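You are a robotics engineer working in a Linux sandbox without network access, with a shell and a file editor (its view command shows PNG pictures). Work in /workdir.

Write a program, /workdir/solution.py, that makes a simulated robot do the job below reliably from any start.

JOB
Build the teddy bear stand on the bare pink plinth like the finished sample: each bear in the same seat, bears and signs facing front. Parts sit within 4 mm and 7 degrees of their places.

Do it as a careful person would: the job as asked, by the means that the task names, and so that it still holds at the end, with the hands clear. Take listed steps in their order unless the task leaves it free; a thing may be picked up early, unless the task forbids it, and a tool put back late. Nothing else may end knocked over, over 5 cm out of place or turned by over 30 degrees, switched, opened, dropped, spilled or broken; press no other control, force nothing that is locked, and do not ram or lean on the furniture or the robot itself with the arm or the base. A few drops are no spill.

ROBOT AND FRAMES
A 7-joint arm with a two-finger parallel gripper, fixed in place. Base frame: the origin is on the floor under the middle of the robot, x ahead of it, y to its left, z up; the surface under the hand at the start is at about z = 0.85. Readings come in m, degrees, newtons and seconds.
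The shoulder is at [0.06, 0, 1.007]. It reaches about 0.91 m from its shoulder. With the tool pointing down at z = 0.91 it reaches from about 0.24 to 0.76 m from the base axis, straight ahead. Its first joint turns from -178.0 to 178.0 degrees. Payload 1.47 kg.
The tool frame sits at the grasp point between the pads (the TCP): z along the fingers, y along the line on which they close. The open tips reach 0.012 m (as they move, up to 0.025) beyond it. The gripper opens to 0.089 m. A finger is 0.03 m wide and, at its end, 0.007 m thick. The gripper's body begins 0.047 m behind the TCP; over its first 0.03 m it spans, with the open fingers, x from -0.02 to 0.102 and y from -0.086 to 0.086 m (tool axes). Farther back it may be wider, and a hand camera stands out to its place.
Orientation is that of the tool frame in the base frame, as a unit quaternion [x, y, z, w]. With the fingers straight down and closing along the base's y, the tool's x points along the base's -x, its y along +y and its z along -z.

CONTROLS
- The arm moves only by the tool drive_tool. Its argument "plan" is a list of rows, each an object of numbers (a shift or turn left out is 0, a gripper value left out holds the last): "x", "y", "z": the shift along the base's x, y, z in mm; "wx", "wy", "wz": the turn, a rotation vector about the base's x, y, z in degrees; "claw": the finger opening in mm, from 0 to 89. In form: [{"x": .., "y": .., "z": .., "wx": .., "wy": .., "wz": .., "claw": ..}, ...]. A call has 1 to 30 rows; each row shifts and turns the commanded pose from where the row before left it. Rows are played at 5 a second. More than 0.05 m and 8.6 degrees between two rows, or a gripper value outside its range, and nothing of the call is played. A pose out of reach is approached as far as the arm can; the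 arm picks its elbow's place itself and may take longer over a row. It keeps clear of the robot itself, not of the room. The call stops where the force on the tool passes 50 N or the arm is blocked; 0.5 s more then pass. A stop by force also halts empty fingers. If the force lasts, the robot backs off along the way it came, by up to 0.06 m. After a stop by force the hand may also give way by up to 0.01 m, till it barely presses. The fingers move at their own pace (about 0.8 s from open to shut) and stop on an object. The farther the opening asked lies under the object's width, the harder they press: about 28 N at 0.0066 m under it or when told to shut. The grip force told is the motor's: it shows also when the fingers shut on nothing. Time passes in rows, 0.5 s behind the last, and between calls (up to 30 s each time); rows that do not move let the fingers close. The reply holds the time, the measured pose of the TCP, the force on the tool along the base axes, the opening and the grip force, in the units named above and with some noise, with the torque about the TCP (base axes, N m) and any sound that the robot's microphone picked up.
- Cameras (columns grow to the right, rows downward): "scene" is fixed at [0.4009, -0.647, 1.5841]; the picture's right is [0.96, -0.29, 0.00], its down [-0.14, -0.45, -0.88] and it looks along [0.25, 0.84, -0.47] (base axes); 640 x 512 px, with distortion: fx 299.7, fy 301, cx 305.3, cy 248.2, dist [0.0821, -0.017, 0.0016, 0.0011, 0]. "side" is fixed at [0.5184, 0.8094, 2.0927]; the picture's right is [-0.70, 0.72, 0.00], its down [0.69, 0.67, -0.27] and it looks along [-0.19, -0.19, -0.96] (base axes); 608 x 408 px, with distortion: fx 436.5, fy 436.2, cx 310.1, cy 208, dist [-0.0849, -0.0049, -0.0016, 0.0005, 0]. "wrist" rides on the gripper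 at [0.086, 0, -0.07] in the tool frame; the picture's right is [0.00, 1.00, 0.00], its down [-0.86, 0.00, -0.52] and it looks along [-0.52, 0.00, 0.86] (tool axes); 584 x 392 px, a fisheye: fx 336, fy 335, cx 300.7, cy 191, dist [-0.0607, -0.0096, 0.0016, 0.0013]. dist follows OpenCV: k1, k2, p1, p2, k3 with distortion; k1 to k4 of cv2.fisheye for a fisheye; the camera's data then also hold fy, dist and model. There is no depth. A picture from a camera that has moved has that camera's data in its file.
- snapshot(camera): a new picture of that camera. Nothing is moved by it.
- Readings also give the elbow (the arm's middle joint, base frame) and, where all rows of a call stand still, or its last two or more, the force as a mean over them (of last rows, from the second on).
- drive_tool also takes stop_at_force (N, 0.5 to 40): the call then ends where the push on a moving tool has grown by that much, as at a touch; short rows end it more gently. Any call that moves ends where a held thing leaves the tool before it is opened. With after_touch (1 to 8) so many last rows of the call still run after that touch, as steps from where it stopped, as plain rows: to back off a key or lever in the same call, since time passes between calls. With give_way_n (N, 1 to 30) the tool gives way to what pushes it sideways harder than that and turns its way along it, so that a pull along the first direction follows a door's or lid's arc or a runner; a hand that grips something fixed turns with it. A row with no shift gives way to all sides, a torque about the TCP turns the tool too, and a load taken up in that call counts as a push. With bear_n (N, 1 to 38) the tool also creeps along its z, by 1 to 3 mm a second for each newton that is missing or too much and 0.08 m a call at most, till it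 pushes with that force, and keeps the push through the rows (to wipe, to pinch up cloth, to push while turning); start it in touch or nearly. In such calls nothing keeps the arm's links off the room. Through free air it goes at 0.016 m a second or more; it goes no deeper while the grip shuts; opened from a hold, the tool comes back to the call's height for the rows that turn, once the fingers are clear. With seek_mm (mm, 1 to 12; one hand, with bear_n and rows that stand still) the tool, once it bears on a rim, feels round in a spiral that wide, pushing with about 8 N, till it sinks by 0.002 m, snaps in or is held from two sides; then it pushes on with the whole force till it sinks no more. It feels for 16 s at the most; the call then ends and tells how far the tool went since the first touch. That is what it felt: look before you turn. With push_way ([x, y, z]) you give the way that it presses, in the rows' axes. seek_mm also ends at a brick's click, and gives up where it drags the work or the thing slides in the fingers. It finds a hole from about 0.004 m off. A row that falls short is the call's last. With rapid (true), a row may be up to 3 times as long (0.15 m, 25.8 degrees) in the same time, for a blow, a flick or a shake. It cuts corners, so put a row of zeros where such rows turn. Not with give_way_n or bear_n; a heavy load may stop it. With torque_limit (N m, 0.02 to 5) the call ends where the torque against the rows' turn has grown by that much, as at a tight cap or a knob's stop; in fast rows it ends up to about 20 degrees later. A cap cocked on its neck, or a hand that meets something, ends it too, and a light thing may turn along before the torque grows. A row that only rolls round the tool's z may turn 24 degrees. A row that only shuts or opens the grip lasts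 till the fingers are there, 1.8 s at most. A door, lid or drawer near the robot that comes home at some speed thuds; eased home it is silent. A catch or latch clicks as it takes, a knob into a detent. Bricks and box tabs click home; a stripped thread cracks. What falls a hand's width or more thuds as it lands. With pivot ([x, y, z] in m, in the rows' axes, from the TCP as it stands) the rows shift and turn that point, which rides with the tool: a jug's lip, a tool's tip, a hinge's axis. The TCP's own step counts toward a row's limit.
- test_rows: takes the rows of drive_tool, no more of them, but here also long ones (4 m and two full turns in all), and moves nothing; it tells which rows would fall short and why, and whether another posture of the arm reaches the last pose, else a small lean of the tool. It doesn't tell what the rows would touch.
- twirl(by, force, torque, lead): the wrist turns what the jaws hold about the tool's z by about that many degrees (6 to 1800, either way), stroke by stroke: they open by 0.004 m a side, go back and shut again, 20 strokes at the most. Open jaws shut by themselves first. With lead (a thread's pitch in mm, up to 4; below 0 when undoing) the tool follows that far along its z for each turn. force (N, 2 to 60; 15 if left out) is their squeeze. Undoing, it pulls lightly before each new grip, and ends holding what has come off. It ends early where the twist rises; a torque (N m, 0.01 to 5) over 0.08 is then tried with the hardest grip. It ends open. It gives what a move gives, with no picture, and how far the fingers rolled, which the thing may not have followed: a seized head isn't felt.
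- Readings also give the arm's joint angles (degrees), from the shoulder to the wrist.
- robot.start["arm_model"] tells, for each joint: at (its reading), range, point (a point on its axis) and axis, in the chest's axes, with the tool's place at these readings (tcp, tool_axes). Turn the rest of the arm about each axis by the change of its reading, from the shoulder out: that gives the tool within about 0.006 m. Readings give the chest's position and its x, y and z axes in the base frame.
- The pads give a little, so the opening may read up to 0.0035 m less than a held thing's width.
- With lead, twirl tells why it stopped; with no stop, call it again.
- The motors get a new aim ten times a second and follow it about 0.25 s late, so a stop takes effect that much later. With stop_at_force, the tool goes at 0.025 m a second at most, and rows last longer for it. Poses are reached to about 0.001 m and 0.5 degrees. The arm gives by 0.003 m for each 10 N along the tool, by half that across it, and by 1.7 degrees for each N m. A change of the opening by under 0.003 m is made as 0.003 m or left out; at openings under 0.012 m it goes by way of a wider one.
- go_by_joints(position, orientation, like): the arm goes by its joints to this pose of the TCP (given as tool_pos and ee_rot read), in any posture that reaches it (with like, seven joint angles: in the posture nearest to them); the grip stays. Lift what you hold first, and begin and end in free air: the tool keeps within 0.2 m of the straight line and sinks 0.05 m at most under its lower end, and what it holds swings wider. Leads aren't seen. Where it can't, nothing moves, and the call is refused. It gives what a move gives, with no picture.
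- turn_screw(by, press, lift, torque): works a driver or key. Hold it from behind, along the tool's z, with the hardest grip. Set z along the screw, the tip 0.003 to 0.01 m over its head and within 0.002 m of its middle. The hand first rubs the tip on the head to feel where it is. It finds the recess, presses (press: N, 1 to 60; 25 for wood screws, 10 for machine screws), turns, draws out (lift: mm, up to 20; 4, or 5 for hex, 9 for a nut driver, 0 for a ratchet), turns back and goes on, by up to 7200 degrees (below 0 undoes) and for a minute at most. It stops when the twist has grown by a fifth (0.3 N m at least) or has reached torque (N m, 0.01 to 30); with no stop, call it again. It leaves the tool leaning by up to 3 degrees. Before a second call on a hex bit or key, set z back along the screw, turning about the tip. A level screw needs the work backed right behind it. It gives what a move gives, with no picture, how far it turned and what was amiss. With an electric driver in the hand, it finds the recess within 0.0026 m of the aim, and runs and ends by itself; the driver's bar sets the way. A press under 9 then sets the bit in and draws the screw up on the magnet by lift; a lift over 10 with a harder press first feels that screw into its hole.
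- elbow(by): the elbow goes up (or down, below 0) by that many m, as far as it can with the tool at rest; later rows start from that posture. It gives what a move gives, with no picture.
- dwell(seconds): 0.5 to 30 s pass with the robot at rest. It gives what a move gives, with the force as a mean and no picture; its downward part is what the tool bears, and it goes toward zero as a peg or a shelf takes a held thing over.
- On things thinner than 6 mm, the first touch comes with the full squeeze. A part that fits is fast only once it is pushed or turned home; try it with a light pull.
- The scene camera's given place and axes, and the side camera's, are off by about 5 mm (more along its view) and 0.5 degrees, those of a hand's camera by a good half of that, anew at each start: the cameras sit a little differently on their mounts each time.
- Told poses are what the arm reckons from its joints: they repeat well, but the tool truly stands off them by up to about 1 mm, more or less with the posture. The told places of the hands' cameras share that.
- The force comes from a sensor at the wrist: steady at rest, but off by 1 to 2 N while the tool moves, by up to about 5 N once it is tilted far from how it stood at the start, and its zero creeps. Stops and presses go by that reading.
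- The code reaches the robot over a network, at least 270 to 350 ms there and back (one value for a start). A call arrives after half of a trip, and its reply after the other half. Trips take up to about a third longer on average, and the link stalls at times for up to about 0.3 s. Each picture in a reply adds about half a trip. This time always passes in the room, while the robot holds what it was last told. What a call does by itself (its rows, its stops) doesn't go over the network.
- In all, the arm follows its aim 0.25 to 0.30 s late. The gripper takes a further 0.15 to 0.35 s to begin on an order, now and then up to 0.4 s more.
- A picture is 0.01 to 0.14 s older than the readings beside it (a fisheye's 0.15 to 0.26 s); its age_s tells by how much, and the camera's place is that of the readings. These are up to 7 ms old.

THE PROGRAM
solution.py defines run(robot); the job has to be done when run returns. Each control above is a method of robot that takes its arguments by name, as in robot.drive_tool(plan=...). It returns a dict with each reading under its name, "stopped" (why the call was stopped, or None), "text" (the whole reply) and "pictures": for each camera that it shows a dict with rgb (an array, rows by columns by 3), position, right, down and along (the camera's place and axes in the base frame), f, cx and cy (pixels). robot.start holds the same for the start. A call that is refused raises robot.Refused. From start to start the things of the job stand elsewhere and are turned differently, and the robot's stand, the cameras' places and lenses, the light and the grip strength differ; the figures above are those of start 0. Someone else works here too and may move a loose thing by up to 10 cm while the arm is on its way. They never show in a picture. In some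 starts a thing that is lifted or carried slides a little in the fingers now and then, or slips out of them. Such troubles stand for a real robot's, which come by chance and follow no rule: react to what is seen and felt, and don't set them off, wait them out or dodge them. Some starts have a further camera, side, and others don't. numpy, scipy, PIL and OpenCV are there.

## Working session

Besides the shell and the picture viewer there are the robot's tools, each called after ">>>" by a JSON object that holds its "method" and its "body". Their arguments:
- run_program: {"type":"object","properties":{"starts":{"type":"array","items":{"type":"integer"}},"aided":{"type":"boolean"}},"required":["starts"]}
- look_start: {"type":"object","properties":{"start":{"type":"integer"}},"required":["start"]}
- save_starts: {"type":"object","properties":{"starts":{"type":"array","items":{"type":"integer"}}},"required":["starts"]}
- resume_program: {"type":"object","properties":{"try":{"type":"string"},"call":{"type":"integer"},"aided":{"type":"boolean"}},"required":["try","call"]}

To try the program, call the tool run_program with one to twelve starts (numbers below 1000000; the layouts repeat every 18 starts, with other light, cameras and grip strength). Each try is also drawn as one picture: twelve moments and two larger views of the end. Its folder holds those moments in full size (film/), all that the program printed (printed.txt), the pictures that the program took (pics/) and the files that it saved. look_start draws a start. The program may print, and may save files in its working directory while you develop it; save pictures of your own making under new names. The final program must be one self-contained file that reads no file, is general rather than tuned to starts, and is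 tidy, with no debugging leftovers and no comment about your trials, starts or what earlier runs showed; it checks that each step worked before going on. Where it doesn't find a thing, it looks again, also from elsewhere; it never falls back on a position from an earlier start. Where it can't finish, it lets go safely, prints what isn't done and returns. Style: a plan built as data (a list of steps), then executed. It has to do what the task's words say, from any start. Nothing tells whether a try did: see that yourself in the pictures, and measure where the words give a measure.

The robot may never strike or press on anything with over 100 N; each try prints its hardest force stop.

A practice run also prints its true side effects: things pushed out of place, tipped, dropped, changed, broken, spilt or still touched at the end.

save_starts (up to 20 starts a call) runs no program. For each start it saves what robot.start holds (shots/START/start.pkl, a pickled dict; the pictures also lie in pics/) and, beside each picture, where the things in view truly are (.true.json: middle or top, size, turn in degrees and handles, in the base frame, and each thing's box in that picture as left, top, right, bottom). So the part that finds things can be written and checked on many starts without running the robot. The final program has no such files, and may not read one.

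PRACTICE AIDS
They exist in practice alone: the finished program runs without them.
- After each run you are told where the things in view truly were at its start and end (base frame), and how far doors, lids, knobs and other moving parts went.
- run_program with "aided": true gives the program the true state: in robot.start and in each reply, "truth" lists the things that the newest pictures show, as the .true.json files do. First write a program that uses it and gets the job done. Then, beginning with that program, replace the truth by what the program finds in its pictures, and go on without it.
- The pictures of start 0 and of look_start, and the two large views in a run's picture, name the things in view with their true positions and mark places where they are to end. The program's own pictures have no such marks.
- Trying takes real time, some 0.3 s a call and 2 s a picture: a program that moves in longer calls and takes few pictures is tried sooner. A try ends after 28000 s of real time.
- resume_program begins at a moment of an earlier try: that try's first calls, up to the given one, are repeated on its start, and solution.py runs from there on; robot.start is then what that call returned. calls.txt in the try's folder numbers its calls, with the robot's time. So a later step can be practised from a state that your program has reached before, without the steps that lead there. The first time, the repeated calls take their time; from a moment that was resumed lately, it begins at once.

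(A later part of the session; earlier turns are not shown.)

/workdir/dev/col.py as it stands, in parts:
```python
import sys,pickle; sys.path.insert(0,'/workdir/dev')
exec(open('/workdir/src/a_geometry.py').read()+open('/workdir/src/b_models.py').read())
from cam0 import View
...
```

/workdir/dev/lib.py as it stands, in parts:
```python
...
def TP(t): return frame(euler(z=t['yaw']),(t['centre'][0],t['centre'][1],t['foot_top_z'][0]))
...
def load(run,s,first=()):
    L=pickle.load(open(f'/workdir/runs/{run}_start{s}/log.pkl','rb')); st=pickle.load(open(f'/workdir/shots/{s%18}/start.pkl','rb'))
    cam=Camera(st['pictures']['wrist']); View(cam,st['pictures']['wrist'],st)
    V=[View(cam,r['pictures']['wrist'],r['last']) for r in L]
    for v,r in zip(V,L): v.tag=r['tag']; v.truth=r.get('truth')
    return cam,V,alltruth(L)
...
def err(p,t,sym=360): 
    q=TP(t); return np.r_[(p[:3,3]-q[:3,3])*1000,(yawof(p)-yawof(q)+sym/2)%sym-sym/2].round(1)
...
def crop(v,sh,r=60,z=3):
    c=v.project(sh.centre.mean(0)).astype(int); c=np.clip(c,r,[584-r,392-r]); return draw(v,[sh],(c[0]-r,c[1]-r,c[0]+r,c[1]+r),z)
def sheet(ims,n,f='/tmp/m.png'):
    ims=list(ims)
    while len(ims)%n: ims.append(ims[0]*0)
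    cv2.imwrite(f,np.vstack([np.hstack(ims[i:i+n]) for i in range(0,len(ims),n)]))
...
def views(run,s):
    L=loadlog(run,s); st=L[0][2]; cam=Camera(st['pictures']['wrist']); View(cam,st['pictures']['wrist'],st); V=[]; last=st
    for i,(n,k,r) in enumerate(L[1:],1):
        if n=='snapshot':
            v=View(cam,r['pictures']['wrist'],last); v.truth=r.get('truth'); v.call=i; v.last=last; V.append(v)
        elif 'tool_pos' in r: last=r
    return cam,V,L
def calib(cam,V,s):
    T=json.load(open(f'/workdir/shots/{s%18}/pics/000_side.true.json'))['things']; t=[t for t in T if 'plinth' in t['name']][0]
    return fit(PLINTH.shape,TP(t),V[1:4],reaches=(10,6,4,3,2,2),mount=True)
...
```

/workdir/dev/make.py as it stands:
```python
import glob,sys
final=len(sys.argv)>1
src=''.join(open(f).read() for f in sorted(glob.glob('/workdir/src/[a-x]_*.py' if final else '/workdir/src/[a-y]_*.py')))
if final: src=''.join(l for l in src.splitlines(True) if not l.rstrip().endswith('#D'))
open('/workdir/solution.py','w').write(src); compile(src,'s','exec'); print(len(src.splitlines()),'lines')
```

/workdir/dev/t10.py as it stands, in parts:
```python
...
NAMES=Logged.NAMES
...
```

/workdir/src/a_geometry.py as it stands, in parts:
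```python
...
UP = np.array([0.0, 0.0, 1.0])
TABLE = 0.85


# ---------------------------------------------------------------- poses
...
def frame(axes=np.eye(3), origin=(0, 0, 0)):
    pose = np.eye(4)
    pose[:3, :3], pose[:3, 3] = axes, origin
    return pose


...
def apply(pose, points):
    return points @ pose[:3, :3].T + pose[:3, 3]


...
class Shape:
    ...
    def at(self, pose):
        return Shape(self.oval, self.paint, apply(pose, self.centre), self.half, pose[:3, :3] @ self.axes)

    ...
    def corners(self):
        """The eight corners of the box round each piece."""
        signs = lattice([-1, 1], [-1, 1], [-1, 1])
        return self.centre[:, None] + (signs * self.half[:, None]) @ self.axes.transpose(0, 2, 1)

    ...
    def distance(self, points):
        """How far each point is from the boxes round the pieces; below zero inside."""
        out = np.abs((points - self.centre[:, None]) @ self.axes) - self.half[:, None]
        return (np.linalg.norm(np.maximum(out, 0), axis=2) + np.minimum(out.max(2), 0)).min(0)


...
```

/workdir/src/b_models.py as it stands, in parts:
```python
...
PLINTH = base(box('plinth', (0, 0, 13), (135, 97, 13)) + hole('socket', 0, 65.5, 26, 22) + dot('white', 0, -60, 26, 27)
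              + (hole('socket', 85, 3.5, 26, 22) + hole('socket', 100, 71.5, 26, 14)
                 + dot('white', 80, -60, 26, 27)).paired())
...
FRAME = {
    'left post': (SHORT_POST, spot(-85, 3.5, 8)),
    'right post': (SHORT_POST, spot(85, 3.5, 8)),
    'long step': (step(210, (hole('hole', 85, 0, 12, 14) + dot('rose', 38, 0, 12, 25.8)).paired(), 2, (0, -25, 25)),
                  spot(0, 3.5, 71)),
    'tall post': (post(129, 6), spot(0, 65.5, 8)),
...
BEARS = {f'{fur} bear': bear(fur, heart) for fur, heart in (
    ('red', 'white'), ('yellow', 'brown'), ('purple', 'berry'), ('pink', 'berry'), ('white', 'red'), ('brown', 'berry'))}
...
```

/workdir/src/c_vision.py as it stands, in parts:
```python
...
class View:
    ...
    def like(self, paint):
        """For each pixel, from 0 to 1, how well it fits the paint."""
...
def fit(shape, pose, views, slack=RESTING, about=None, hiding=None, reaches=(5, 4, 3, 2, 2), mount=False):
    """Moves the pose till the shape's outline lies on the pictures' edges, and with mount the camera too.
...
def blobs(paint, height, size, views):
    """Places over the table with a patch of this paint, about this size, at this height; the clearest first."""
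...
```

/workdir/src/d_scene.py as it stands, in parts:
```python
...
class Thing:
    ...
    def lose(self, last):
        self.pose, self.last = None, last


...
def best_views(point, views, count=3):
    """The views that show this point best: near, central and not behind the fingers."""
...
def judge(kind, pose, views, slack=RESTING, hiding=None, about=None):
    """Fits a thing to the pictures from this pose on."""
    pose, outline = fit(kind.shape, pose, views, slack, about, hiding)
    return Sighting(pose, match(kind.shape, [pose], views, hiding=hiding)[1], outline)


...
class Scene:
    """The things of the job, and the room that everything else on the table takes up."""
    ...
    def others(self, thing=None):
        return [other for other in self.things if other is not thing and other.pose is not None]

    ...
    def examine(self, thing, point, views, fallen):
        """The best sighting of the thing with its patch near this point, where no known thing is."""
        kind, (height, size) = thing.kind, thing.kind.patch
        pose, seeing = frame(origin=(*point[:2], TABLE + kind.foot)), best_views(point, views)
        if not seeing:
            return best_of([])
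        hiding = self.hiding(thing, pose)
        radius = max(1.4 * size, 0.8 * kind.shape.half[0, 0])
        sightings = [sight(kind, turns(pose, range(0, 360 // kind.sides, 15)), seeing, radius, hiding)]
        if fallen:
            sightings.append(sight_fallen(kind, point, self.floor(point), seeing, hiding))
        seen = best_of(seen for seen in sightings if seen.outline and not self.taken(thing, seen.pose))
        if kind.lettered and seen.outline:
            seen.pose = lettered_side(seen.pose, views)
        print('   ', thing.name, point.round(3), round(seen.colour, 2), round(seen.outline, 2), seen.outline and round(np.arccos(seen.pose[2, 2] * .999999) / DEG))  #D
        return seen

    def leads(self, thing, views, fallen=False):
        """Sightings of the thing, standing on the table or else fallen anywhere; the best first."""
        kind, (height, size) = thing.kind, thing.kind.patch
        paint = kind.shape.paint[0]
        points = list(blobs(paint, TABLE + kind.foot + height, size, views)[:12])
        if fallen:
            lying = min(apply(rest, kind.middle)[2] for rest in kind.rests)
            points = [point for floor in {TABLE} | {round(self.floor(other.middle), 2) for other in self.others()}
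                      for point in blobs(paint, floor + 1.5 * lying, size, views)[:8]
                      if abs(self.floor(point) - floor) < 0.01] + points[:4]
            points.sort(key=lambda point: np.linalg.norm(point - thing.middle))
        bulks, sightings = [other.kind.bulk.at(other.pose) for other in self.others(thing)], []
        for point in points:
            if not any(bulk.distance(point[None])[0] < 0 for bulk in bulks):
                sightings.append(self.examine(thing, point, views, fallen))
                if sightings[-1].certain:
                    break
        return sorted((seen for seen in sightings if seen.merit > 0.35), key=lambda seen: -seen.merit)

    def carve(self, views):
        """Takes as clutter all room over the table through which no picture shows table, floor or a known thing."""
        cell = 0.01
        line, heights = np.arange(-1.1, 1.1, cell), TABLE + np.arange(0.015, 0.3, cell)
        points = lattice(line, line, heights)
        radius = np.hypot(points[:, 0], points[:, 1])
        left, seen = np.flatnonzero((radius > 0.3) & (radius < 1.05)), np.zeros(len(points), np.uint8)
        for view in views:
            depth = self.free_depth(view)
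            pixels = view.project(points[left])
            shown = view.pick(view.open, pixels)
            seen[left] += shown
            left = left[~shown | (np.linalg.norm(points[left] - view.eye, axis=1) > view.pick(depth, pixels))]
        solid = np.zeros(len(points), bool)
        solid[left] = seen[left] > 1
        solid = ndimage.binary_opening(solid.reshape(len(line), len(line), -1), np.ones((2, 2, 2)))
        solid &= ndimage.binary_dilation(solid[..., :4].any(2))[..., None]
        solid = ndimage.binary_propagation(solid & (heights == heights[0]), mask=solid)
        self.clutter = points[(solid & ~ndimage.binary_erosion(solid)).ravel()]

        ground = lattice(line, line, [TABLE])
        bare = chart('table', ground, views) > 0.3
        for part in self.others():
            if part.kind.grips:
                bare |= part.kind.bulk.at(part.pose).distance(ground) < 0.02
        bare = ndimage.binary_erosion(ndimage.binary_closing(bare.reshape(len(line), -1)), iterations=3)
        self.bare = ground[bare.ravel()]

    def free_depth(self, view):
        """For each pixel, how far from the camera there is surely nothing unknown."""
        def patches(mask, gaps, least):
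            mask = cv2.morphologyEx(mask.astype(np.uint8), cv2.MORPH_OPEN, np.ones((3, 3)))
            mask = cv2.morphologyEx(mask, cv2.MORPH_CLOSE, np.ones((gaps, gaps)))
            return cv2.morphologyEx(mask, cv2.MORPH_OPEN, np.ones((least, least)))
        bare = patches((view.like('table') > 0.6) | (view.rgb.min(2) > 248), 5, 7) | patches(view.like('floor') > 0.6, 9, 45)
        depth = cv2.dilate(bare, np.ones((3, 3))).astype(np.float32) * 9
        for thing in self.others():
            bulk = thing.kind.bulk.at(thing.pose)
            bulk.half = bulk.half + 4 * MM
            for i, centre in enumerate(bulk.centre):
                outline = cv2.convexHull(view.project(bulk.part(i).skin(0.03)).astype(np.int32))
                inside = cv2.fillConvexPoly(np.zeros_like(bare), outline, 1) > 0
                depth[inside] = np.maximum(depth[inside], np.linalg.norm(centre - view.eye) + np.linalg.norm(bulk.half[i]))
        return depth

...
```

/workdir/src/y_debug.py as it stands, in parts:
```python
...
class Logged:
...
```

```bash
cd /workdir && cat > /tmp/a.py <<'E'
exec(open('dev/lib.py').read())
ims=[]
for s in (0,4,9,11):
    cam,V,T=load('007',s); t=[t for t in T if 'plinth' in t['name']][0]
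    vs=best_views(np.array(t['centre']),V,4)
    P,o=fit(PLINTH.shape,TP(t),vs,reaches=(10,6,4,3,2,2),mount=True); print(s,len(V),o,err(P,t),cam.mount[:3,3],[v.tag for v in vs])
    K=BEARS['white bear'] if s!=9 else FRAME['square step'][0]
    bl=blobs('white',TABLE+K.patch[0],K.patch[1],V)
    ts=[t for t in T if t['name']==('pocket bear' if s!=9 else 'square step')]
    sc=[(judge(K,TP(t),best_views(np.array(t['centre']),V)),t) for t in ts]
    seen,t=max(sc,key=lambda x:x[0].colour)
    d=np.linalg.norm(bl[:,:2]-t['centre'][:2],axis=1); print('  true',t['centre'],seen.colour,seen.outline,'rank',d.argmin(),d.min(),len(bl))
    ims+=[crop(v,K.shape.at(seen.pose),50,3) for v in best_views(np.array(t['centre']),V)]
sheet(ims,6)
E
python /tmp/a.py
```

```text
0 15 0.8890253 [-0.5 -0.3 -0.1  0.1] [ 0.001  0.003 -0.004] ['calib', 'calib', 'calib', 'survey']
  true [0.367, 0.237, 0.887] 0.43704646567485433 0.5890637 rank 13 0.0014142135623731748 76
4 15 0.88132083 [-0.5 -0.7 -0.   0. ] [ 0.002 -0.    -0.001] ['calib', 'calib', 'calib', 'survey']
  true [0.407, 0.166, 0.887] 0.29903209378782125 0.56067294 rank 14 0.00943398113205657 75
9 15 0.8856329 [1.1 0.1 0.1 0.3] [-0.002  0.001  0.004] ['calib', 'calib', 'calib', 'survey']
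  true [0.741, -0.113, 0.856] 0.48754893207026945 0.8319531 rank 15 0.0061157810439693774 52
11 15 0.88449585 [ 2.3  0.9  0.2 -0.4] [ 0.    -0.001  0.004] ['calib', 'calib', 'calib', 'survey']
  true [0.504, 0.193, 0.887] 0.5208917283308677 0.3706821 rank 3 0.002236067977499767 97
```

View /tmp/m.png

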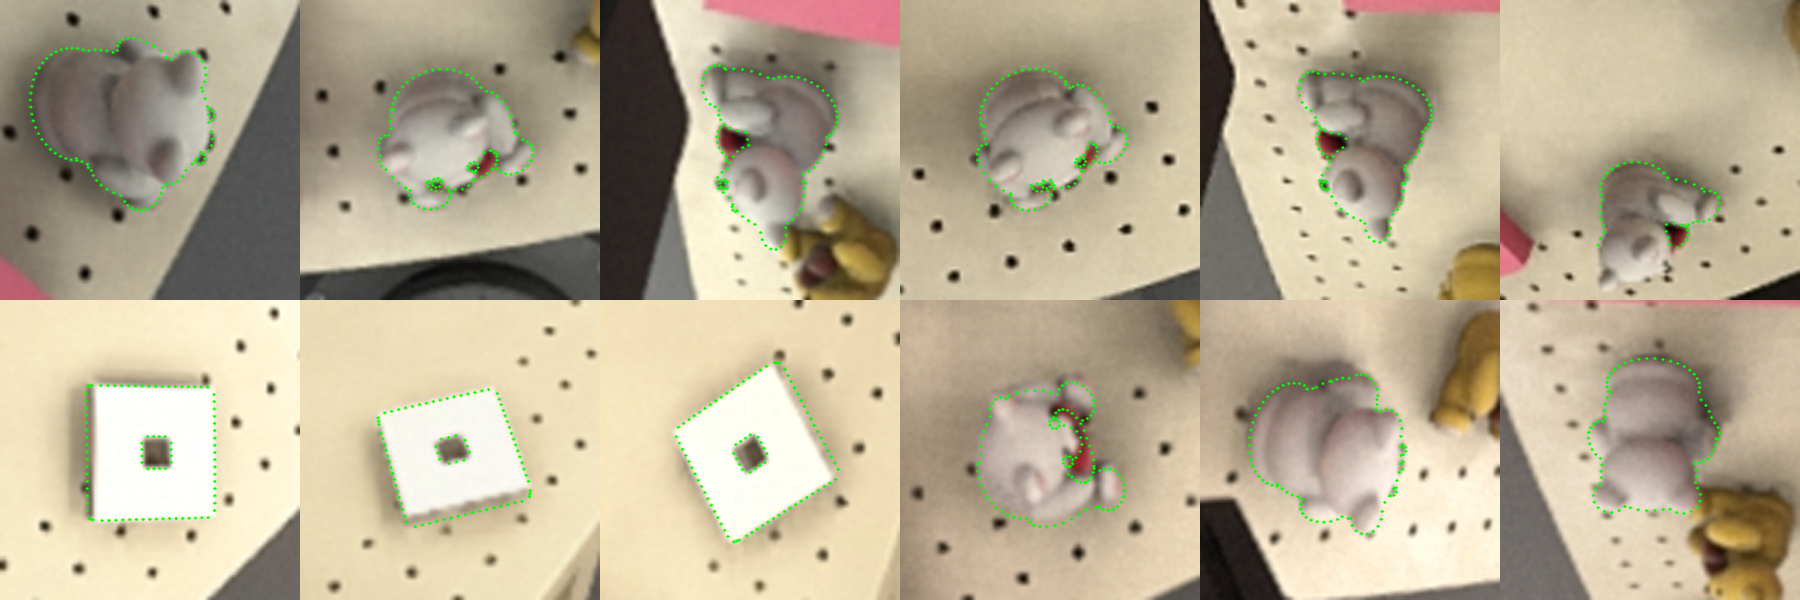

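```bash
cd /workdir && python - <<'E'
s=open('src/d_scene.py').read()
i,j=s.index('    def leads('),s.index('    def carve(')
s=s[:i]+'''    def patches(self, thing, height, views):
        """The patches of the thing's paint at this height that are within reach and on no known thing."""
        points = blobs(thing.kind.shape.paint[0], height, thing.kind.patch[1], views)
        points = points[np.linalg.norm(points[:, :2], axis=1) < REACH]
        for other in self.others(thing):
            points = points[other.kind.bulk.at(other.pose).distance(points) > 0]
        return list(points)

    def leads(self, thing, views, fallen=False):
        """Sightings of the thing, standing on the table or else fallen anywhere; the best first."""
        kind, sightings = thing.kind, []
        points = self.patches(thing, TABLE + kind.foot + kind.patch[0], views)[:4 if fallen else 15]
        if fallen:
            lying = 1.5 * min(apply(rest, kind.middle)[2] for rest in kind.rests)
            for floor in {TABLE} | {round(self.floor(other.middle), 2) for other in self.others()}:
                points += [point for point in self.patches(thing, floor + lying, views)[:10]
                           if abs(self.floor(point) - floor) < 0.01]
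            points.sort(key=lambda point: np.linalg.norm(point - thing.middle))
        for point in points:
            sightings.append(self.examine(thing, point, views, fallen))
            if sightings[-1].certain:
                break
        return sorted((seen for seen in sightings if seen.merit > 0.35), key=lambda seen: -seen.merit)

'''+s[j:]
s=s.replace("        def patches(mask, gaps, least):","        def areas(mask, gaps, least):").replace("bare = patches((view.like('table') > 0.6) | (view.rgb.min(2) > 248), 5, 7) | patches(view","bare = areas((view.like('table') > 0.6) | (view.rgb.min(2) > 248), 5, 7) | areas(view")
open('src/d_scene.py','w').write(s)
s=open('src/a_geometry.py').read().replace("TABLE = 0.85\n","TABLE = 0.85\nREACH = 0.9  # from the base's axis\n"); open('src/a_geometry.py','w').write(s)
E
cat > dev/t11.py <<'E'
exec(open('dev/lib.py').read())
run,s=int(sys.argv[1]),int(sys.argv[2]); name=sys.argv[3]; ix=eval(sys.argv[4])
cam,V,L=views(run,s); sc=Scene(); sc.plinth.pose,o=calib(cam,V,s)
vs=[V[i] for i in ix]; th=sc.parts[name]
nm=Logged.NAMES.get(name,'pocket bear' if 'bear' in name else name)
ts=[t for v in vs for t in v.truth if t['name']==nm and t['tilt']>30]; print(ts[0])
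th.lose(frame(origin=ts[0]['centre'])); t0=time.time()
ls=sc.leads(th,vs,True); print(time.time()-t0)
l=ls[0]; print(l.colour,l.outline,apply(l.pose,th.kind.bulk.corners()[...,2].max()/2*UP))
sheet([crop(v,th.kind.shape.at(l.pose),70,3) for v in best_views(np.array(ts[0]['centre']),vs)],3,f'/tmp/f{sys.argv[5]}.png')
E
(python dev/t10.py 0 4 9 > /tmp/o1 2>&1 & (python dev/t11.py 22 3 'yellow bear' 'range(111,121)' 0;  python dev/t11.py 22 2 'right post' 'range(98,108)' 1; python dev/t11.py 22 2 'sale sign' 'range(98,108)' 2; python dev/t11.py 22 2 'tall post' 'range(98,108)' 3) > /tmp/o2 2>&1; wait); cat /tmp/o1 /tmp/o2; python -c "
import cv2,numpy as np
im=[cv2.imread(f'/tmp/f{i}.png') for i in range(4)]; im=[i for i in im if i is not None]; cv2.imwrite('/tmp/m.png',cv2.resize(np.vstack(im),None,fx=.7,fy=.7))"
```

```text
0 sample 0.35/0.52 | tall post 0.46/0.66X[ 0.1 -0.4  0.1  6.3] | red bear 0.38/0.55 18 s bare 4149
4 sample 0.24/0.18 | red bear 0.39/0.57 | white bear 0.33/0.60 0.37/0.33x 0.34/0.31x 19 s bare 4419
9 sample 0.28/0.39 | red bear 0.35/0.59 | white bear 0.46/0.53 0.38/0.32x 0.20/0.27x 18 s bare 4327
{'name': 'pocket bear', 'centre': [0.567, 0.317, 0.872], 'size': [0.056, 0.056, 0.073], 'yaw': -107.0, 'tilt': 97, 'foot_top_z': [0.829, 0.915]}
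    yellow bear [0.338 0.358 0.912] 0.09 0.23 12
    yellow bear [0.33  0.338 0.89 ] 0.08 0.33 2
    yellow bear [0.318 0.59  0.882] 0 0 0
    yellow bear [0.266 0.558 0.89 ] 0 0 0
    yellow bear [0.25  0.546 0.882] 0 0 0
    yellow bear [0.266 0.586 0.89 ] 0 0 0
    yellow bear [0.262 0.594 0.882] 0 0 0
    yellow bear [0.354 0.734 0.882] 0 0 0
    yellow bear [0.254 0.674 0.882] 0 0 0
    yellow bear [0.178 0.646 0.882] 0 0 0
    yellow bear [-0.042  0.758  0.89 ] 0.23 0.25 58
    yellow bear [-0.046  0.758  0.882] 0.28 0.24 86
25.19010019302368
0.27665127689655206 0.23874068 [-0.036  0.75   0.887]
{'name': 'short post', 'centre': [0.483, 0.063, 0.886], 'size': [0.02, 0.02, 0.074], 'yaw': -83.0, 'tilt': 90, 'foot_top_z': [0.876, 0.896]}
    right post [0.486 0.042 0.895] 0.16 0.28 0
    right post [0.494 0.09  0.895] 0.18 0.73 89
    right post [0.49  0.086 0.887] 0.11 0.3 0
    right post [0.514 0.138 0.895] 0.16 0.4 0
    right post [0.522 0.138 0.887] 0.16 0.39 0
    right post [0.586 0.106 0.887] 0.25 0.5 24
    right post [0.594 0.098 0.865] 0.34 0.44 20
    right post [0.51  0.21  0.895] 0.2 0.5 7
    right post [ 0.326 -0.014  0.865] 0 0 0
    right post [0.43  0.258 0.895] 0.46 0.32 32
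    right post [0.43  0.262 0.887] 0.49 0.36 28
    right post [0.374 0.238 0.865] 0 0 0
    right post [0.358 0.294 0.865] 0 0 0
    right post [0.35  0.33  0.865] 0.22 0.27 119
    right post [0.098 0.158 0.865] 0.12 0.61 3
    right post [0.05  0.162 0.865] 0.11 0.59 29
    right post [-0.03   0.166  0.865] 0.12 0.58 1
    right post [-0.098  0.174  0.865] 0 0 0
    right post [0.45  0.678 0.865] 0 0 0
16.08869171142578
0.17751067763080405 0.72902805 [0.482 0.063 0.884]
{'name': 'sale sign', 'centre': [0.626, 0.182, 0.856], 'size': [0.054, 0.012, 0.174], 'yaw': 9.0, 'tilt': 90, 'foot_top_z': [0.85, 0.862]}
    sale sign [0.586 0.266 0.996] 0 0 0
    sale sign [0.578 0.098 0.996] 0.28 0.17 98
    sale sign [0.622 0.138 0.859] 0.32 0.43 87
    sale sign [0.582 0.018 0.996] 0.13 0.2 91
    sale sign [0.418 0.154 0.889] 0 0 0
    sale sign [0.29  0.11  0.859] 0.25 0.39 85
    sale sign [0.506 0.622 0.996] 0.19 0.71 1
    sale sign [0.122 0.23  0.859] 0.53 0.05 10
    sale sign [0.09  0.07  0.859] 0.46 0.77 0
7.599796772003174
0.4593606132440128 0.7665677 [0.096 0.058 0.943]
{'name': 'tall post', 'centre': [0.517, 0.185, 0.886], 'size': [0.02, 0.02, 0.129], 'yaw': 81.0, 'tilt': 90, 'foot_top_z': [0.876, 0.896]}
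    tall post [0.498 0.202 0.92 ] 0.29 0.35 28
    tall post [0.51  0.21  0.895] 0.26 0.3 83
    tall post [0.514 0.138 0.895] 0.15 0.36 90
    tall post [0.43 0.25 0.92] 0.29 0.33 26
    tall post [0.494 0.09  0.895] 0.2 0.43 67
    tall post [0.582 0.086 0.92 ] 0 0 0
    tall post [0.43  0.258 0.895] 0.31 0.26 14
    tall post [0.594 0.098 0.865] 0 0 0
    tall post [0.486 0.042 0.895] 0.12 0.55 87
    tall post [0.374 0.238 0.865] 0.24 0.23 20
    tall post [0.358 0.294 0.865] 0 0 0
    tall post [0.35  0.33  0.865] 0.2 0.24 76
    tall post [ 0.326 -0.014  0.865] 0 0 0
    tall post [0.098 0.158 0.865] 0.12 0.82 0
    tall post [ 0.894 -0.038  0.92 ] 0 0 0
    tall post [0.05  0.162 0.865] 0.12 0.84 0
    tall post [0.45  0.678 0.865] 0 0 0
    tall post [-0.03   0.166  0.865] 0.1 0.67 65
    tall post [-0.098  0.174  0.865] 0 0 0
9.72394323348999
0.11835023760580715 0.83803725 [0.1   0.162 0.92 ]
```

View /tmp/m.png

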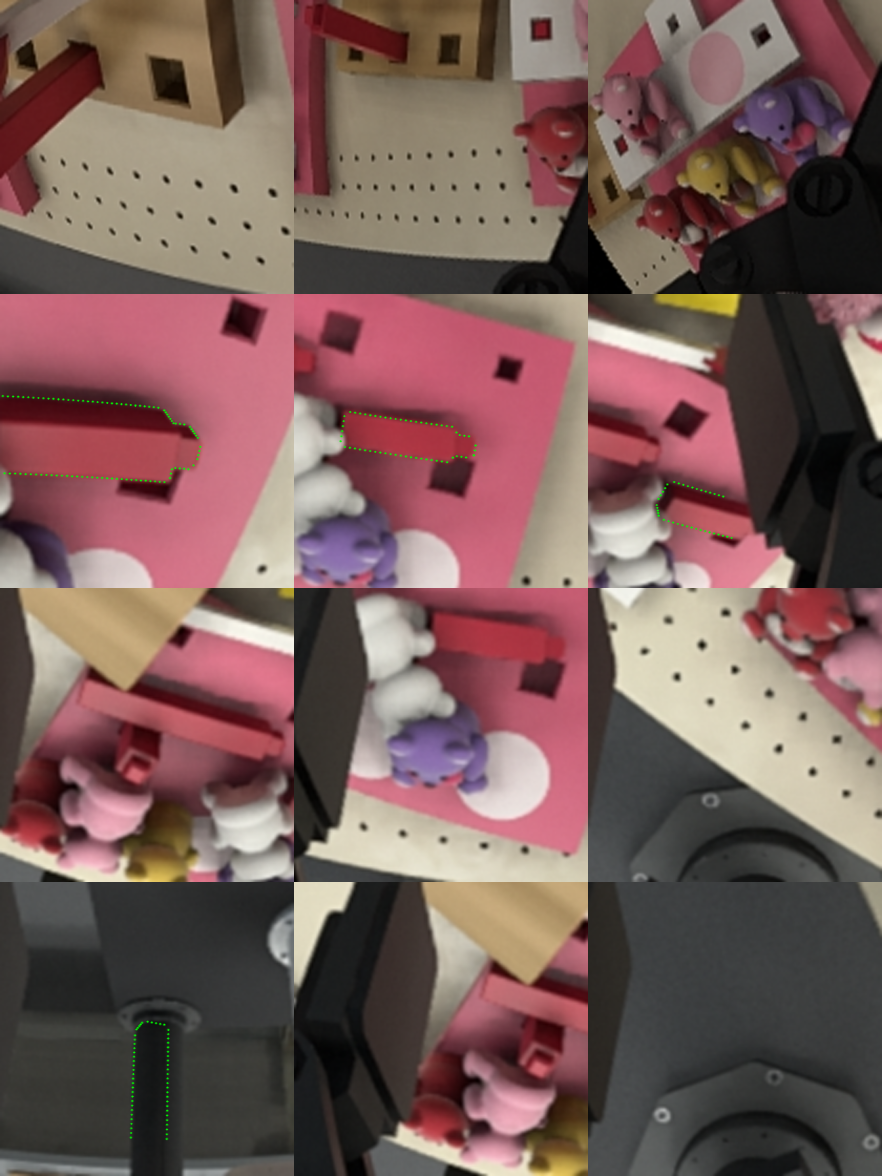

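```bash
cd /workdir && python - <<'E'
def sub(f,a,b,n=1):
    s=open(f).read(); assert s.count(a)>=1,(f,a); open(f,'w').write(s.replace(a,b) if n==0 else s.replace(a,b,n))
D='src/d_scene.py'
sub('src/a_geometry.py',"REACH = 0.9  # from the base's axis\n","")
sub(D,"        points = points[np.linalg.norm(points[:, :2], axis=1) < REACH]\n","        radius = np.hypot(points[:, 0], points[:, 1])\n        points = points[(radius > 0.3) & (radius < 0.9)]\n")
sub(D,"""        if kind.lettered and seen.outline:""","""        seen.outline = min(seen.outline, 0.4 * len(seeing))
        if kind.lettered and seen.outline:""")
E
python dev/make.py
cat > dev/d.sh <<'E'
#!/bin/bash
# d.sh run start : debug from the first step on
f=$(ls /workdir/runs/$(printf %03d $1)_start$2/debug.txt)
awk '/^left post [0-9]/{p=1} p' $f | sed -e 's/  *\]/]/g;s/\[  */[/g;s/TRUE off/T/;s/^  *//' | awk '/^\[pic/{printf "%s|",$2; next} /stopped: stopped in row [0-9]*: the force on the tool cha/{next} {print}' | cut -c1-170 | grep -v '^File\|^self\.\|^ *[~^]*$'
E
```

```text
1695 lines
```

>>> {"method": "run_program", "body": {"starts": [1], "aided": true}}

```text
start 1: the program ran to its end; ended at 1579 s after 1121 calls; force stops 0; side effects: none; picture: runs/023_start1/film.png
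truly, at the start (base frame, m): bear stand plinth middle [0.303, 0.415, 0.863], turned -46.0 degrees; short post middle [0.343, 0.652, 0.887], turned -3.0 degrees; short post middle [0.37, 0.562, 0.887], turned -151.0 degrees; tall post middle [0.106, 0.654, 0.92], turned -45.0 degrees; long step middle [0.018, 0.593, 0.856], turned -26.0 degrees; square step middle [0.667, 0.256, 0.856], turned -6.0 degrees; heart sign middle [0.183, 0.662, 0.936], turned -45.0 degrees; sale sign middle [0.115, 0.73, 0.943], turned -45.0 degrees; pocket bear middle [0.62, 0.112, 0.887], turned -51.0 degrees; pocket bear middle [0.559, 0.366, 0.887], turned -136.0 degrees; pocket bear middle [0.425, 0.246, 0.887], turned 93.0 degrees; pocket bear middle [0.564, 0.201, 0.887], turned -117.0 degrees; pocket bear middle [0.495, 0.128, 0.887], turned -156.0 degrees; pocket bear middle [0.479, 0.315, 0.887], turned -49.0 degrees; little teddy bear middle [0.539, 0.495, 0.907]; post holder middle [0.126, 0.674, 0.862], turned -45.0 degrees
truly, at the end (base frame, m): bear stand plinth middle [0.303, 0.415, 0.863], turned -46.0 degrees; short post middle [0.365, 0.357, 0.895], turned -46.0 degrees; short post middle [0.247, 0.479, 0.895], turned -136.0 degrees; tall post middle [0.35, 0.461, 0.922], turned -46.0 degrees; long step middle [0.306, 0.418, 0.927], turned -46.0 degrees; square step middle [0.35, 0.461, 0.982], turned -46.0 degrees; heart sign middle [0.285, 0.537, 0.938], turned -46.0 degrees; sale sign middle [0.424, 0.393, 0.945], turned -46.0 degrees; pocket bear middle [0.62, 0.112, 0.887], turned -51.0 degrees; pocket bear middle [0.278, 0.444, 0.97], turned -45.0 degrees; pocket bear middle [0.331, 0.39, 0.97], turned -46.0 degrees; pocket bear middle [0.204, 0.43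, 0.913], turned -46.0 degrees; pocket bear middle [0.259, 0.373, 0.913], turned -47.0 degrees; pocket bear middle [0.314, 0.315, 0.913], turned -46.0 degrees; little teddy bear middle [0.539, 0.495, 0.907]; post holder middle [0.126, 0.674, 0.862], turned -45.0 degrees
Not in place: square step, brown bear.
cpu 106 pics 392 None
```

```bash
cd /workdir && bash dev/d.sh 23 1 | grep -v 'route' | awk '/^square step [0-9]/{n++} n<2' | head -150 | cut -c1-130
```

```text
left post 139.2
grip 0.34 [0.012 0.012] lean [8, 8] w 0.02 roll [-34, -25]
27|check left post 0.35 0.59 moved 0.5 mm 1.6 deg T [-0.4  0.3  0.2] yaw 0.3 tilt 0
28|check left post 0.5 0.87 moved 0.3 mm 0.7 deg T [-0.7  0.1  0.3] yaw -0.4 tilt 0
29|check left post 0.7 0.97 moved 0.6 mm 0.2 deg T [-1.3  0.   0.4] yaw -0.2 tilt 0
grip 0.0201 0.02 27.7 [-0.1, -0.1, 0.1]
30|plinth 0.81 [-0.2  0.2  0.7] 0.08
31|held 0.34 0.86 | 0.34 0.86 [0.2 -0.2 -0.1] [0.1 0.1 0.] T [-1.2 -0.3  0.2] yaw -0.2 tilt 0
plinth 0.79 [0.1 -0.   0.1] 0.01
32|held 0.34 0.82 | 0.31 0.87 [0.3 -0.2 -0.3] [0.2  0.1 -0.] T [-0.9 -0.5  0.6] yaw -0.2 tilt 0
plinth 0.82 [0.2 -0.1  0.1] 0.02
seated -0.7 [-0.4, -0.6, 0.7]
33|check left post 0.66 0.88 moved 1.0 mm 0.2 deg T [-0.6  0.3  1.4] yaw -0.2 tilt 0
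right post 173.3
grip 0.64 [0.012 0.012] lean [8, 8] w 0.02 roll [20, -5]
34|check right post 0.6 0.76 moved 0.6 mm 1.5 deg T [0.4 0.6 0.3] yaw 0.9 tilt 0
35|check right post 0.55 0.82 moved 0.8 mm 1.0 deg T [-0.3  0.2  0.4] yaw -0.0 tilt 0
36|check right post 0.67 0.93 moved 0.5 mm 0.1 deg T [-0.4 -0.3  0.5] yaw 0.1 tilt 0
grip 0.0201 0.02 27.9 [-0.5, -0.1, 0.2]
37|plinth 0.83 [-0.2  0.3 -0.5] 0.11
38|held 0.32 0.86 | 0.31 0.82 [-0.1 -0.2 -0.2] [-0.   0.2 -0.] T [-1.1 -0.6  0.6] yaw -0.9 tilt 0
plinth 0.85 [0.  -0.1 -0.1] 0.02
39|held 0.28 0.80 | 0.27 0.78 [-0.1 -0.2 -0.4] [-0.1  0.3 -0.] T [-0.2 -0.4  0.3] yaw 0.1 tilt 0
plinth 0.86 [-0.   0.1 -0.] 0.05
seated -0.5 [-0.2, -0.4, 0.8]
40|check right post 0.6 0.8 moved 0.7 mm 0.3 deg T [0.2 0.1 1.1] yaw 0.3 tilt 0
long step 206.8
grip 0.85 [0.012 0.012] lean [8, 8] w 0.058 roll [60, 74]
41|check long step 0.72 0.98 moved 0.3 mm 0.1 deg T [-0.4 -0.3  0.] yaw -0.3 tilt 0
42|check long step 0.67 0.93 moved 0.6 mm 0.0 deg T [0.1 -0.3  0.3] yaw -0.4 tilt 0
43|check long step 0.5 0.95 moved 0.4 mm 0.0 deg T [0.1 -0.2  0.7] yaw -0.4 tilt 0
grip 0.0581 0.058 27.9 [-0.3, 0.2, 0.0]
44|plinth 0.91 [0.3 0.2 0.] 0.03
45|held 0.39 0.93 | 0.39 0.92 [1.2 -0.2 -0.2] [-0.  -0.1  0.1] T [-0.4  0.1  1.] yaw -0.0 tilt 0
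plinth 0.91 [0.  -0.1  0.1] 0.02
46|held 0.34 0.96 | 0.34 0.95 [1.3 -0.2 -0.3] [-0.  -0.2  0.1] T [0.3 -0.2  1.2] yaw 0.0 tilt 0
plinth 0.9 [0.1 0.2 0.2] 0.04
seated -0.1 [-1.0, -0.2, 0.6]
47|check long step 0.52 0.93 moved 0.8 mm 0.1 deg T [-0.1 -0.   1.1] yaw -0.1 tilt 0
yellow bear 242.5
grip 0.9 [0.012 0.012] lean [8, 8] w 0.0423 roll [-83, -18]
48|check yellow bear 0.57 0.72 moved 0.5 mm 0.6 deg T [0.6 -0.3 -0.2] yaw -1.2 tilt 0
49|check yellow bear 0.76 0.84 moved 1.0 mm 1.1 deg T [-0.2  0.3 -0.2] yaw -0.1 tilt 0
50|check yellow bear 0.77 0.88 moved 0.3 mm 0.1 deg T [-0.2  0.4  0.1] yaw -0.3 tilt 0
grip 0.0432 0.0423 27.9 [0.1, 0.3, 0.3]
51|plinth 0.87 [-0.  -0.2  0.2] 0.02
52|held 0.56 0.62 | 0.53 0.61 [1.  -0.4 -0.1] [0.1 0.1 0.] T [0.2 0.5 1.] yaw 0.0 tilt 0
plinth 0.86 [0.   0.1 -0.] 0.01
53|held 0.44 0.50 | 0.48 0.50 [1.1 -0.3 -0.1] [0.2 0.1 0.1] T [0.7 1.  0.6] yaw -0.0 tilt 0
plinth 0.86 [0.  -0.  -0.2] 0.02
seated -0.3 [-0.4, 0.0, 0.7]
54|check yellow bear 0.69 0.83 moved 0.5 mm 0.4 deg T [0.4 1.2 0.8] yaw 0.6 tilt 0
red bear 279.7
grip 0.94 [0.012 0.012] lean [8, 8] w 0.0423 roll [-48, -27]
55|check red bear 0.34 0.62 moved 0.4 mm 0.1 deg T [1.2  0.  -0.4] yaw -0.1 tilt 0
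56|check red bear 0.62 0.75 moved 0.8 mm 0.2 deg T [0.5  0.4 -0.2] yaw 0.0 tilt 0
57|check red bear 0.71 0.71 moved 0.4 mm 0.2 deg T [0.4 0.2 0.1] yaw 0.2 tilt 0
grip 0.0432 0.0423 27.5 [-0.3, 0.3, 0.0]
58|plinth 0.82 [-0.2 -0.1  0.3] 0.09
59|held 0.60 0.59 | 0.62 0.60 [-0.2 -0.1 -0.] [-0.   0.   0.1] T [-0.2  0.4  0.] yaw 0.1 tilt 1
plinth 0.82 [0. -0. -0.] 0.02
60|held 0.48 0.55 | 0.53 0.55 [-0.1 -0.1 -0.1] [-0.   0.1  0.1] T [0.2 0.6 0.7] yaw 0.1 tilt 1
plinth 0.85 [0.1 -0.   0.2] 0.02
seated -1.2 [-0.4, -0.7, 0.0]
61|check red bear 0.72 0.74 moved 0.9 mm 0.2 deg T [0.6 1.5 1.1] yaw -0.1 tilt 0
purple bear 317.8
grip 0.35 [0.012 0.012] lean [8, 8] w 0.0423 roll [4, -7]
62|check purple bear 0.59 0.76 moved 0.4 mm 0.2 deg T [0.5  0.7 -0.4] yaw 0.1 tilt 0
63|check purple bear 0.82 0.88 moved 0.5 mm 0.0 deg T [-0.   0.6 -0.3] yaw 0.1 tilt 0
64|check purple bear 0.72 0.89 moved 0.5 mm 0.2 deg T [-0.2  0.4  0.2] yaw 0.3 tilt 0
grip 0.0432 0.0423 28.0 [-0.5, -0.1, 0.2]
65|plinth 0.84 [-0.1 -0.1 -0.7] 0.12
66|held 0.60 0.67 | 0.58 0.69 [-0.1 -0.1 -0.1] [0.  0.1 0.1] T [0.6 0.2 0.4] yaw -0.0 tilt 0
plinth 0.86 [-0.1  0.  -0.1] 0.03
67|held 0.50 0.56 | 0.49 0.55 [-0.2 -0.1 -0.2] [0.  0.2 0.1] T [0.5 0.  1.1] yaw -0.1 tilt 0
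plinth 0.88 [0.  -0.1  0.1] 0.06
seated -0.1 [-1.0, -0.5, 0.4]
68|check purple bear 0.76 0.88 moved 0.3 mm 0.3 deg T [0.4 1.  0.9] yaw 0.2 tilt 0
pink bear 351.8
grip 0.82 [0.012 0.012] lean [8, 8] w 0.0423 roll [-82, -20]
69|check pink bear 0.64 0.58 moved 0.2 mm 0.1 deg T [0.1  0.  -0.6] yaw 0.5 tilt 0
70|check pink bear 0.72 0.89 moved 0.9 mm 0.5 deg T [-0.8  0.3 -0.5] yaw 0.0 tilt 0
71|check pink bear 0.45 0.86 moved 0.3 mm 0.2 deg T [-1.   0.5 -0.4] yaw -0.2 tilt 0
grip 0.0432 0.0423 28.1 [-0.1, 0.2, 2.6]
72|plinth 0.92 [-0.1  0.5  0.2] 0.12
73|held 0.56 0.78 | 0.57 0.77 [0.9 -0.2 -0.] [0. 0. 0.] T [0.  1.  1.1] yaw -0.3 tilt 0
plinth 0.91 [0.2 -0.1  0.] 0.01
74|held 0.55 0.75 | 0.56 0.76 [1.  -0.2 -0.2] [0.   0.1 -0.] T [0.4 0.7 0.9] yaw -0.3 tilt 0
plinth 0.9 [-0.1 -0.1  0.1] 0.02
seated -0.1 [-0.4, -0.4, 0.8]
75|check pink bear 0.68 0.85 moved 0.8 mm 0.4 deg T [-0.2  0.9  0.8] yaw -0.5 tilt 0
white bear 386.3
grip 1.02 [0.012  0.0112] lean [8, 8] w 0.0423 roll [150, -11]
76|check white bear 0.64 0.51 moved 0.4 mm 0.6 deg T [-0.3  0.3 -0.6] yaw 1.5 tilt 0
77|check white bear 0.83 0.86 moved 0.8 mm 1.4 deg T [0.4  0.7 -0.7] yaw 0.1 tilt 0
78|check white bear 0.7 0.88 moved 0.4 mm 0.0 deg T [0.7  0.8 -0.3] yaw 0.1 tilt 0
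grip 0.0432 0.0423 27.5 [-0.2, 0.1, 0.7]
79|plinth 0.92 [0.  -0.2 -0.2] 0.03
80|held 0.26 0.86 | 0.29 0.86 [0.3 -0.4 -0.3] [0.1 0.2 0.] T [-0.4 -0.1  0.4] yaw -0.0 tilt 0
plinth 0.9 [0.   0.1 -0.1] 0.01
81|held 0.24 0.85 | 0.24 0.85 [0.4 -0.5 -0.4] [0.2 0.4 0.1] T [-0.   0.3  0.7] yaw -0.0 tilt 0
plinth 0.91 [-0.1 -0.   0.1] 0.04
seated -0.5 [-0.2, 0.2, 0.6]
82|check white bear 0.43 0.88 moved 0.6 mm 0.6 deg T [0.7 0.8 0.8] yaw 0.5 tilt 0
tall post 424.1
grip 0.71 [0.012 0.012] lean [8, 8] w 0.02 roll [-45, -14]
83|check tall post 0.36 0.61 moved 0.9 mm 2.0 deg T [-0.1  0.2  0.7] yaw -1.5 tilt 0
84|check tall post 0.37 0.64 moved 0.5 mm 1.4 deg T [-0.4 -0.1  0.7] yaw -0.1 tilt 0
85|check tall post 0.52 0.85 moved 0.1 mm 0.3 deg T [-0.5 -0.1  0.8] yaw 0.2 tilt 0
grip 0.0201 0.02 28.5 [-0.5, -0.1, 0.1]
86|plinth 0.82 [-0.1 -0.   0.4] 0.02
87|held 0.58 0.81 | 0.59 0.79 [-0.8  0.2 -0.1] [-0.1  0.1  0.] T [-1.1 -0.4  0.6] yaw -0.0 tilt 1
plinth 0.82 [0.  -0.1  0.1] 0.02
88|held 0.56 0.73 | 0.58 0.77 [-1.   0.2 -0.] [-0.1  0.2  0.1] T [-1.  -0.7  0.2] yaw -0.0 tilt 1
plinth 0.78 [0.3 -0.1 -0.1] 0.02
seated -1.2 [-0.5, -0.3, 0.9]
89|check tall post 0.71 0.79 moved 1.0 mm 0.4 deg T [0.3 0.4 1.9] yaw 0.4 tilt 0
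square step 459.1
grip 0.98 [0.012 0.012] lean [8, 8] w 0.058 roll [61, -14]
90|check square step 0.74 1.0 moved 0.4 mm 0.4 deg T [-0.2 -0.7  0.3] yaw -0.2 tilt 0
91|check square step 0.8 0.93 moved 0.3 mm 0.1 deg T [-0.  -0.5  0.3] yaw -0.1 tilt 0
92|check square step 0.66 0.94 moved 0.3 mm 0.0 deg T [-0.2 -0.7  0.3] yaw -0.1 tilt 0
grip 0.0581 0.058 27.9 [-0.3, 0.0, 0.0]
93|plinth 0.79 [-3.3 -2.9 -0.] 0.03
94|held 0.58 0.79 | 0.58 0.79 [-0.1 -0.1 -0.1] [0. -0. -0.] T [-1.  -0.6  0.4] yaw 0.2 tilt 0
plinth 0.77 [-0.2 -0.  -0.1] 0.01
95|held 0.56 0.74 | 0.57 0.74 [-0.1 -0.1 -0.2] [-0. -0. -0.] T [-0.8  0.1  0.3] yaw 0.2 tilt 0
plinth 0.76 [-0.1 -0.1  0.] 0.02
seated 10.4 [-0.5, -0.3, 0.8]
96|held 0.57 0.74 | 0.58 0.75 [-0.1 -0.1 -0.2] [-0. -0. -0.] T [-0.3 -0.4  0.6] yaw -0.3 tilt 0
plinth 0.76 [0.3 0.2 0.1] 0.01
seated 10.2 [-0.7, 0.0, 0.5]
97|held 0.57 0.70 | 0.56 0.71 [-0.1 -0.1 -0.2] [-0. -0. -0.] T [-0.8 -0.   0.7] yaw -0.3 tilt 0
plinth 0.76 [-0.  -0.2 -0.] 0.03
seated 10.4 [-0.3, 0.0, 0.5]
98|held 0.59 0.75 | 0.59 0.75 [-0.1 -0.1 -0.3] [-0.  0. -0.] T [-0.2  0.1  0.8] yaw -0.3 tilt 0
plinth 0.75 [0.2  0.1 -0.1] 0.01
seated 10.3 [-0.5, -0.1, 0.7]
99|held 0.57 0.70 | 0.57 0.71 [-0.1 -0.1 -0.3] [-0.  0. -0.] T [-0.  -0.5  0.8] yaw -0.3 tilt 0
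plinth 0.75 [-0.1  0.1 -0.1] 0.03
seated 10.5 [-0.3, -0.1, 0.4]
100|held 0.56 0.73 | 0.56 0.73 [-0.1 -0.1 -0.3] [-0.   0.  -0.1] T [-0.  -0.7  0.6] yaw -0.3 tilt 0
plinth 0.76 [0.1 0.  0.1] 0.04
seated 10.4 [-0.4, -0.3, 0.8]
101|held 0.56 0.73 | 0.56 0.74 [-0.1 -0.1 -0.3] [-0.   0.  -0.1] T [-0.4  0.1  0.8] yaw -0.3 tilt 0
plinth 0.78 [0. 0. 0.] 0.01
seated 10.6 [-0.5, -0.2, 0.4]
102|held 0.57 0.72 | 0.57 0.72 [-0.  -0.1 -0.3] [-0.1  0.1 -0.] T [-0.8 -0.6  1.] yaw -0.3 tilt 0
plinth 0.76 [-0.2 -0.1  0.] 0.01
seated 10.4 [-0.5, 0.0, 0.4]
```

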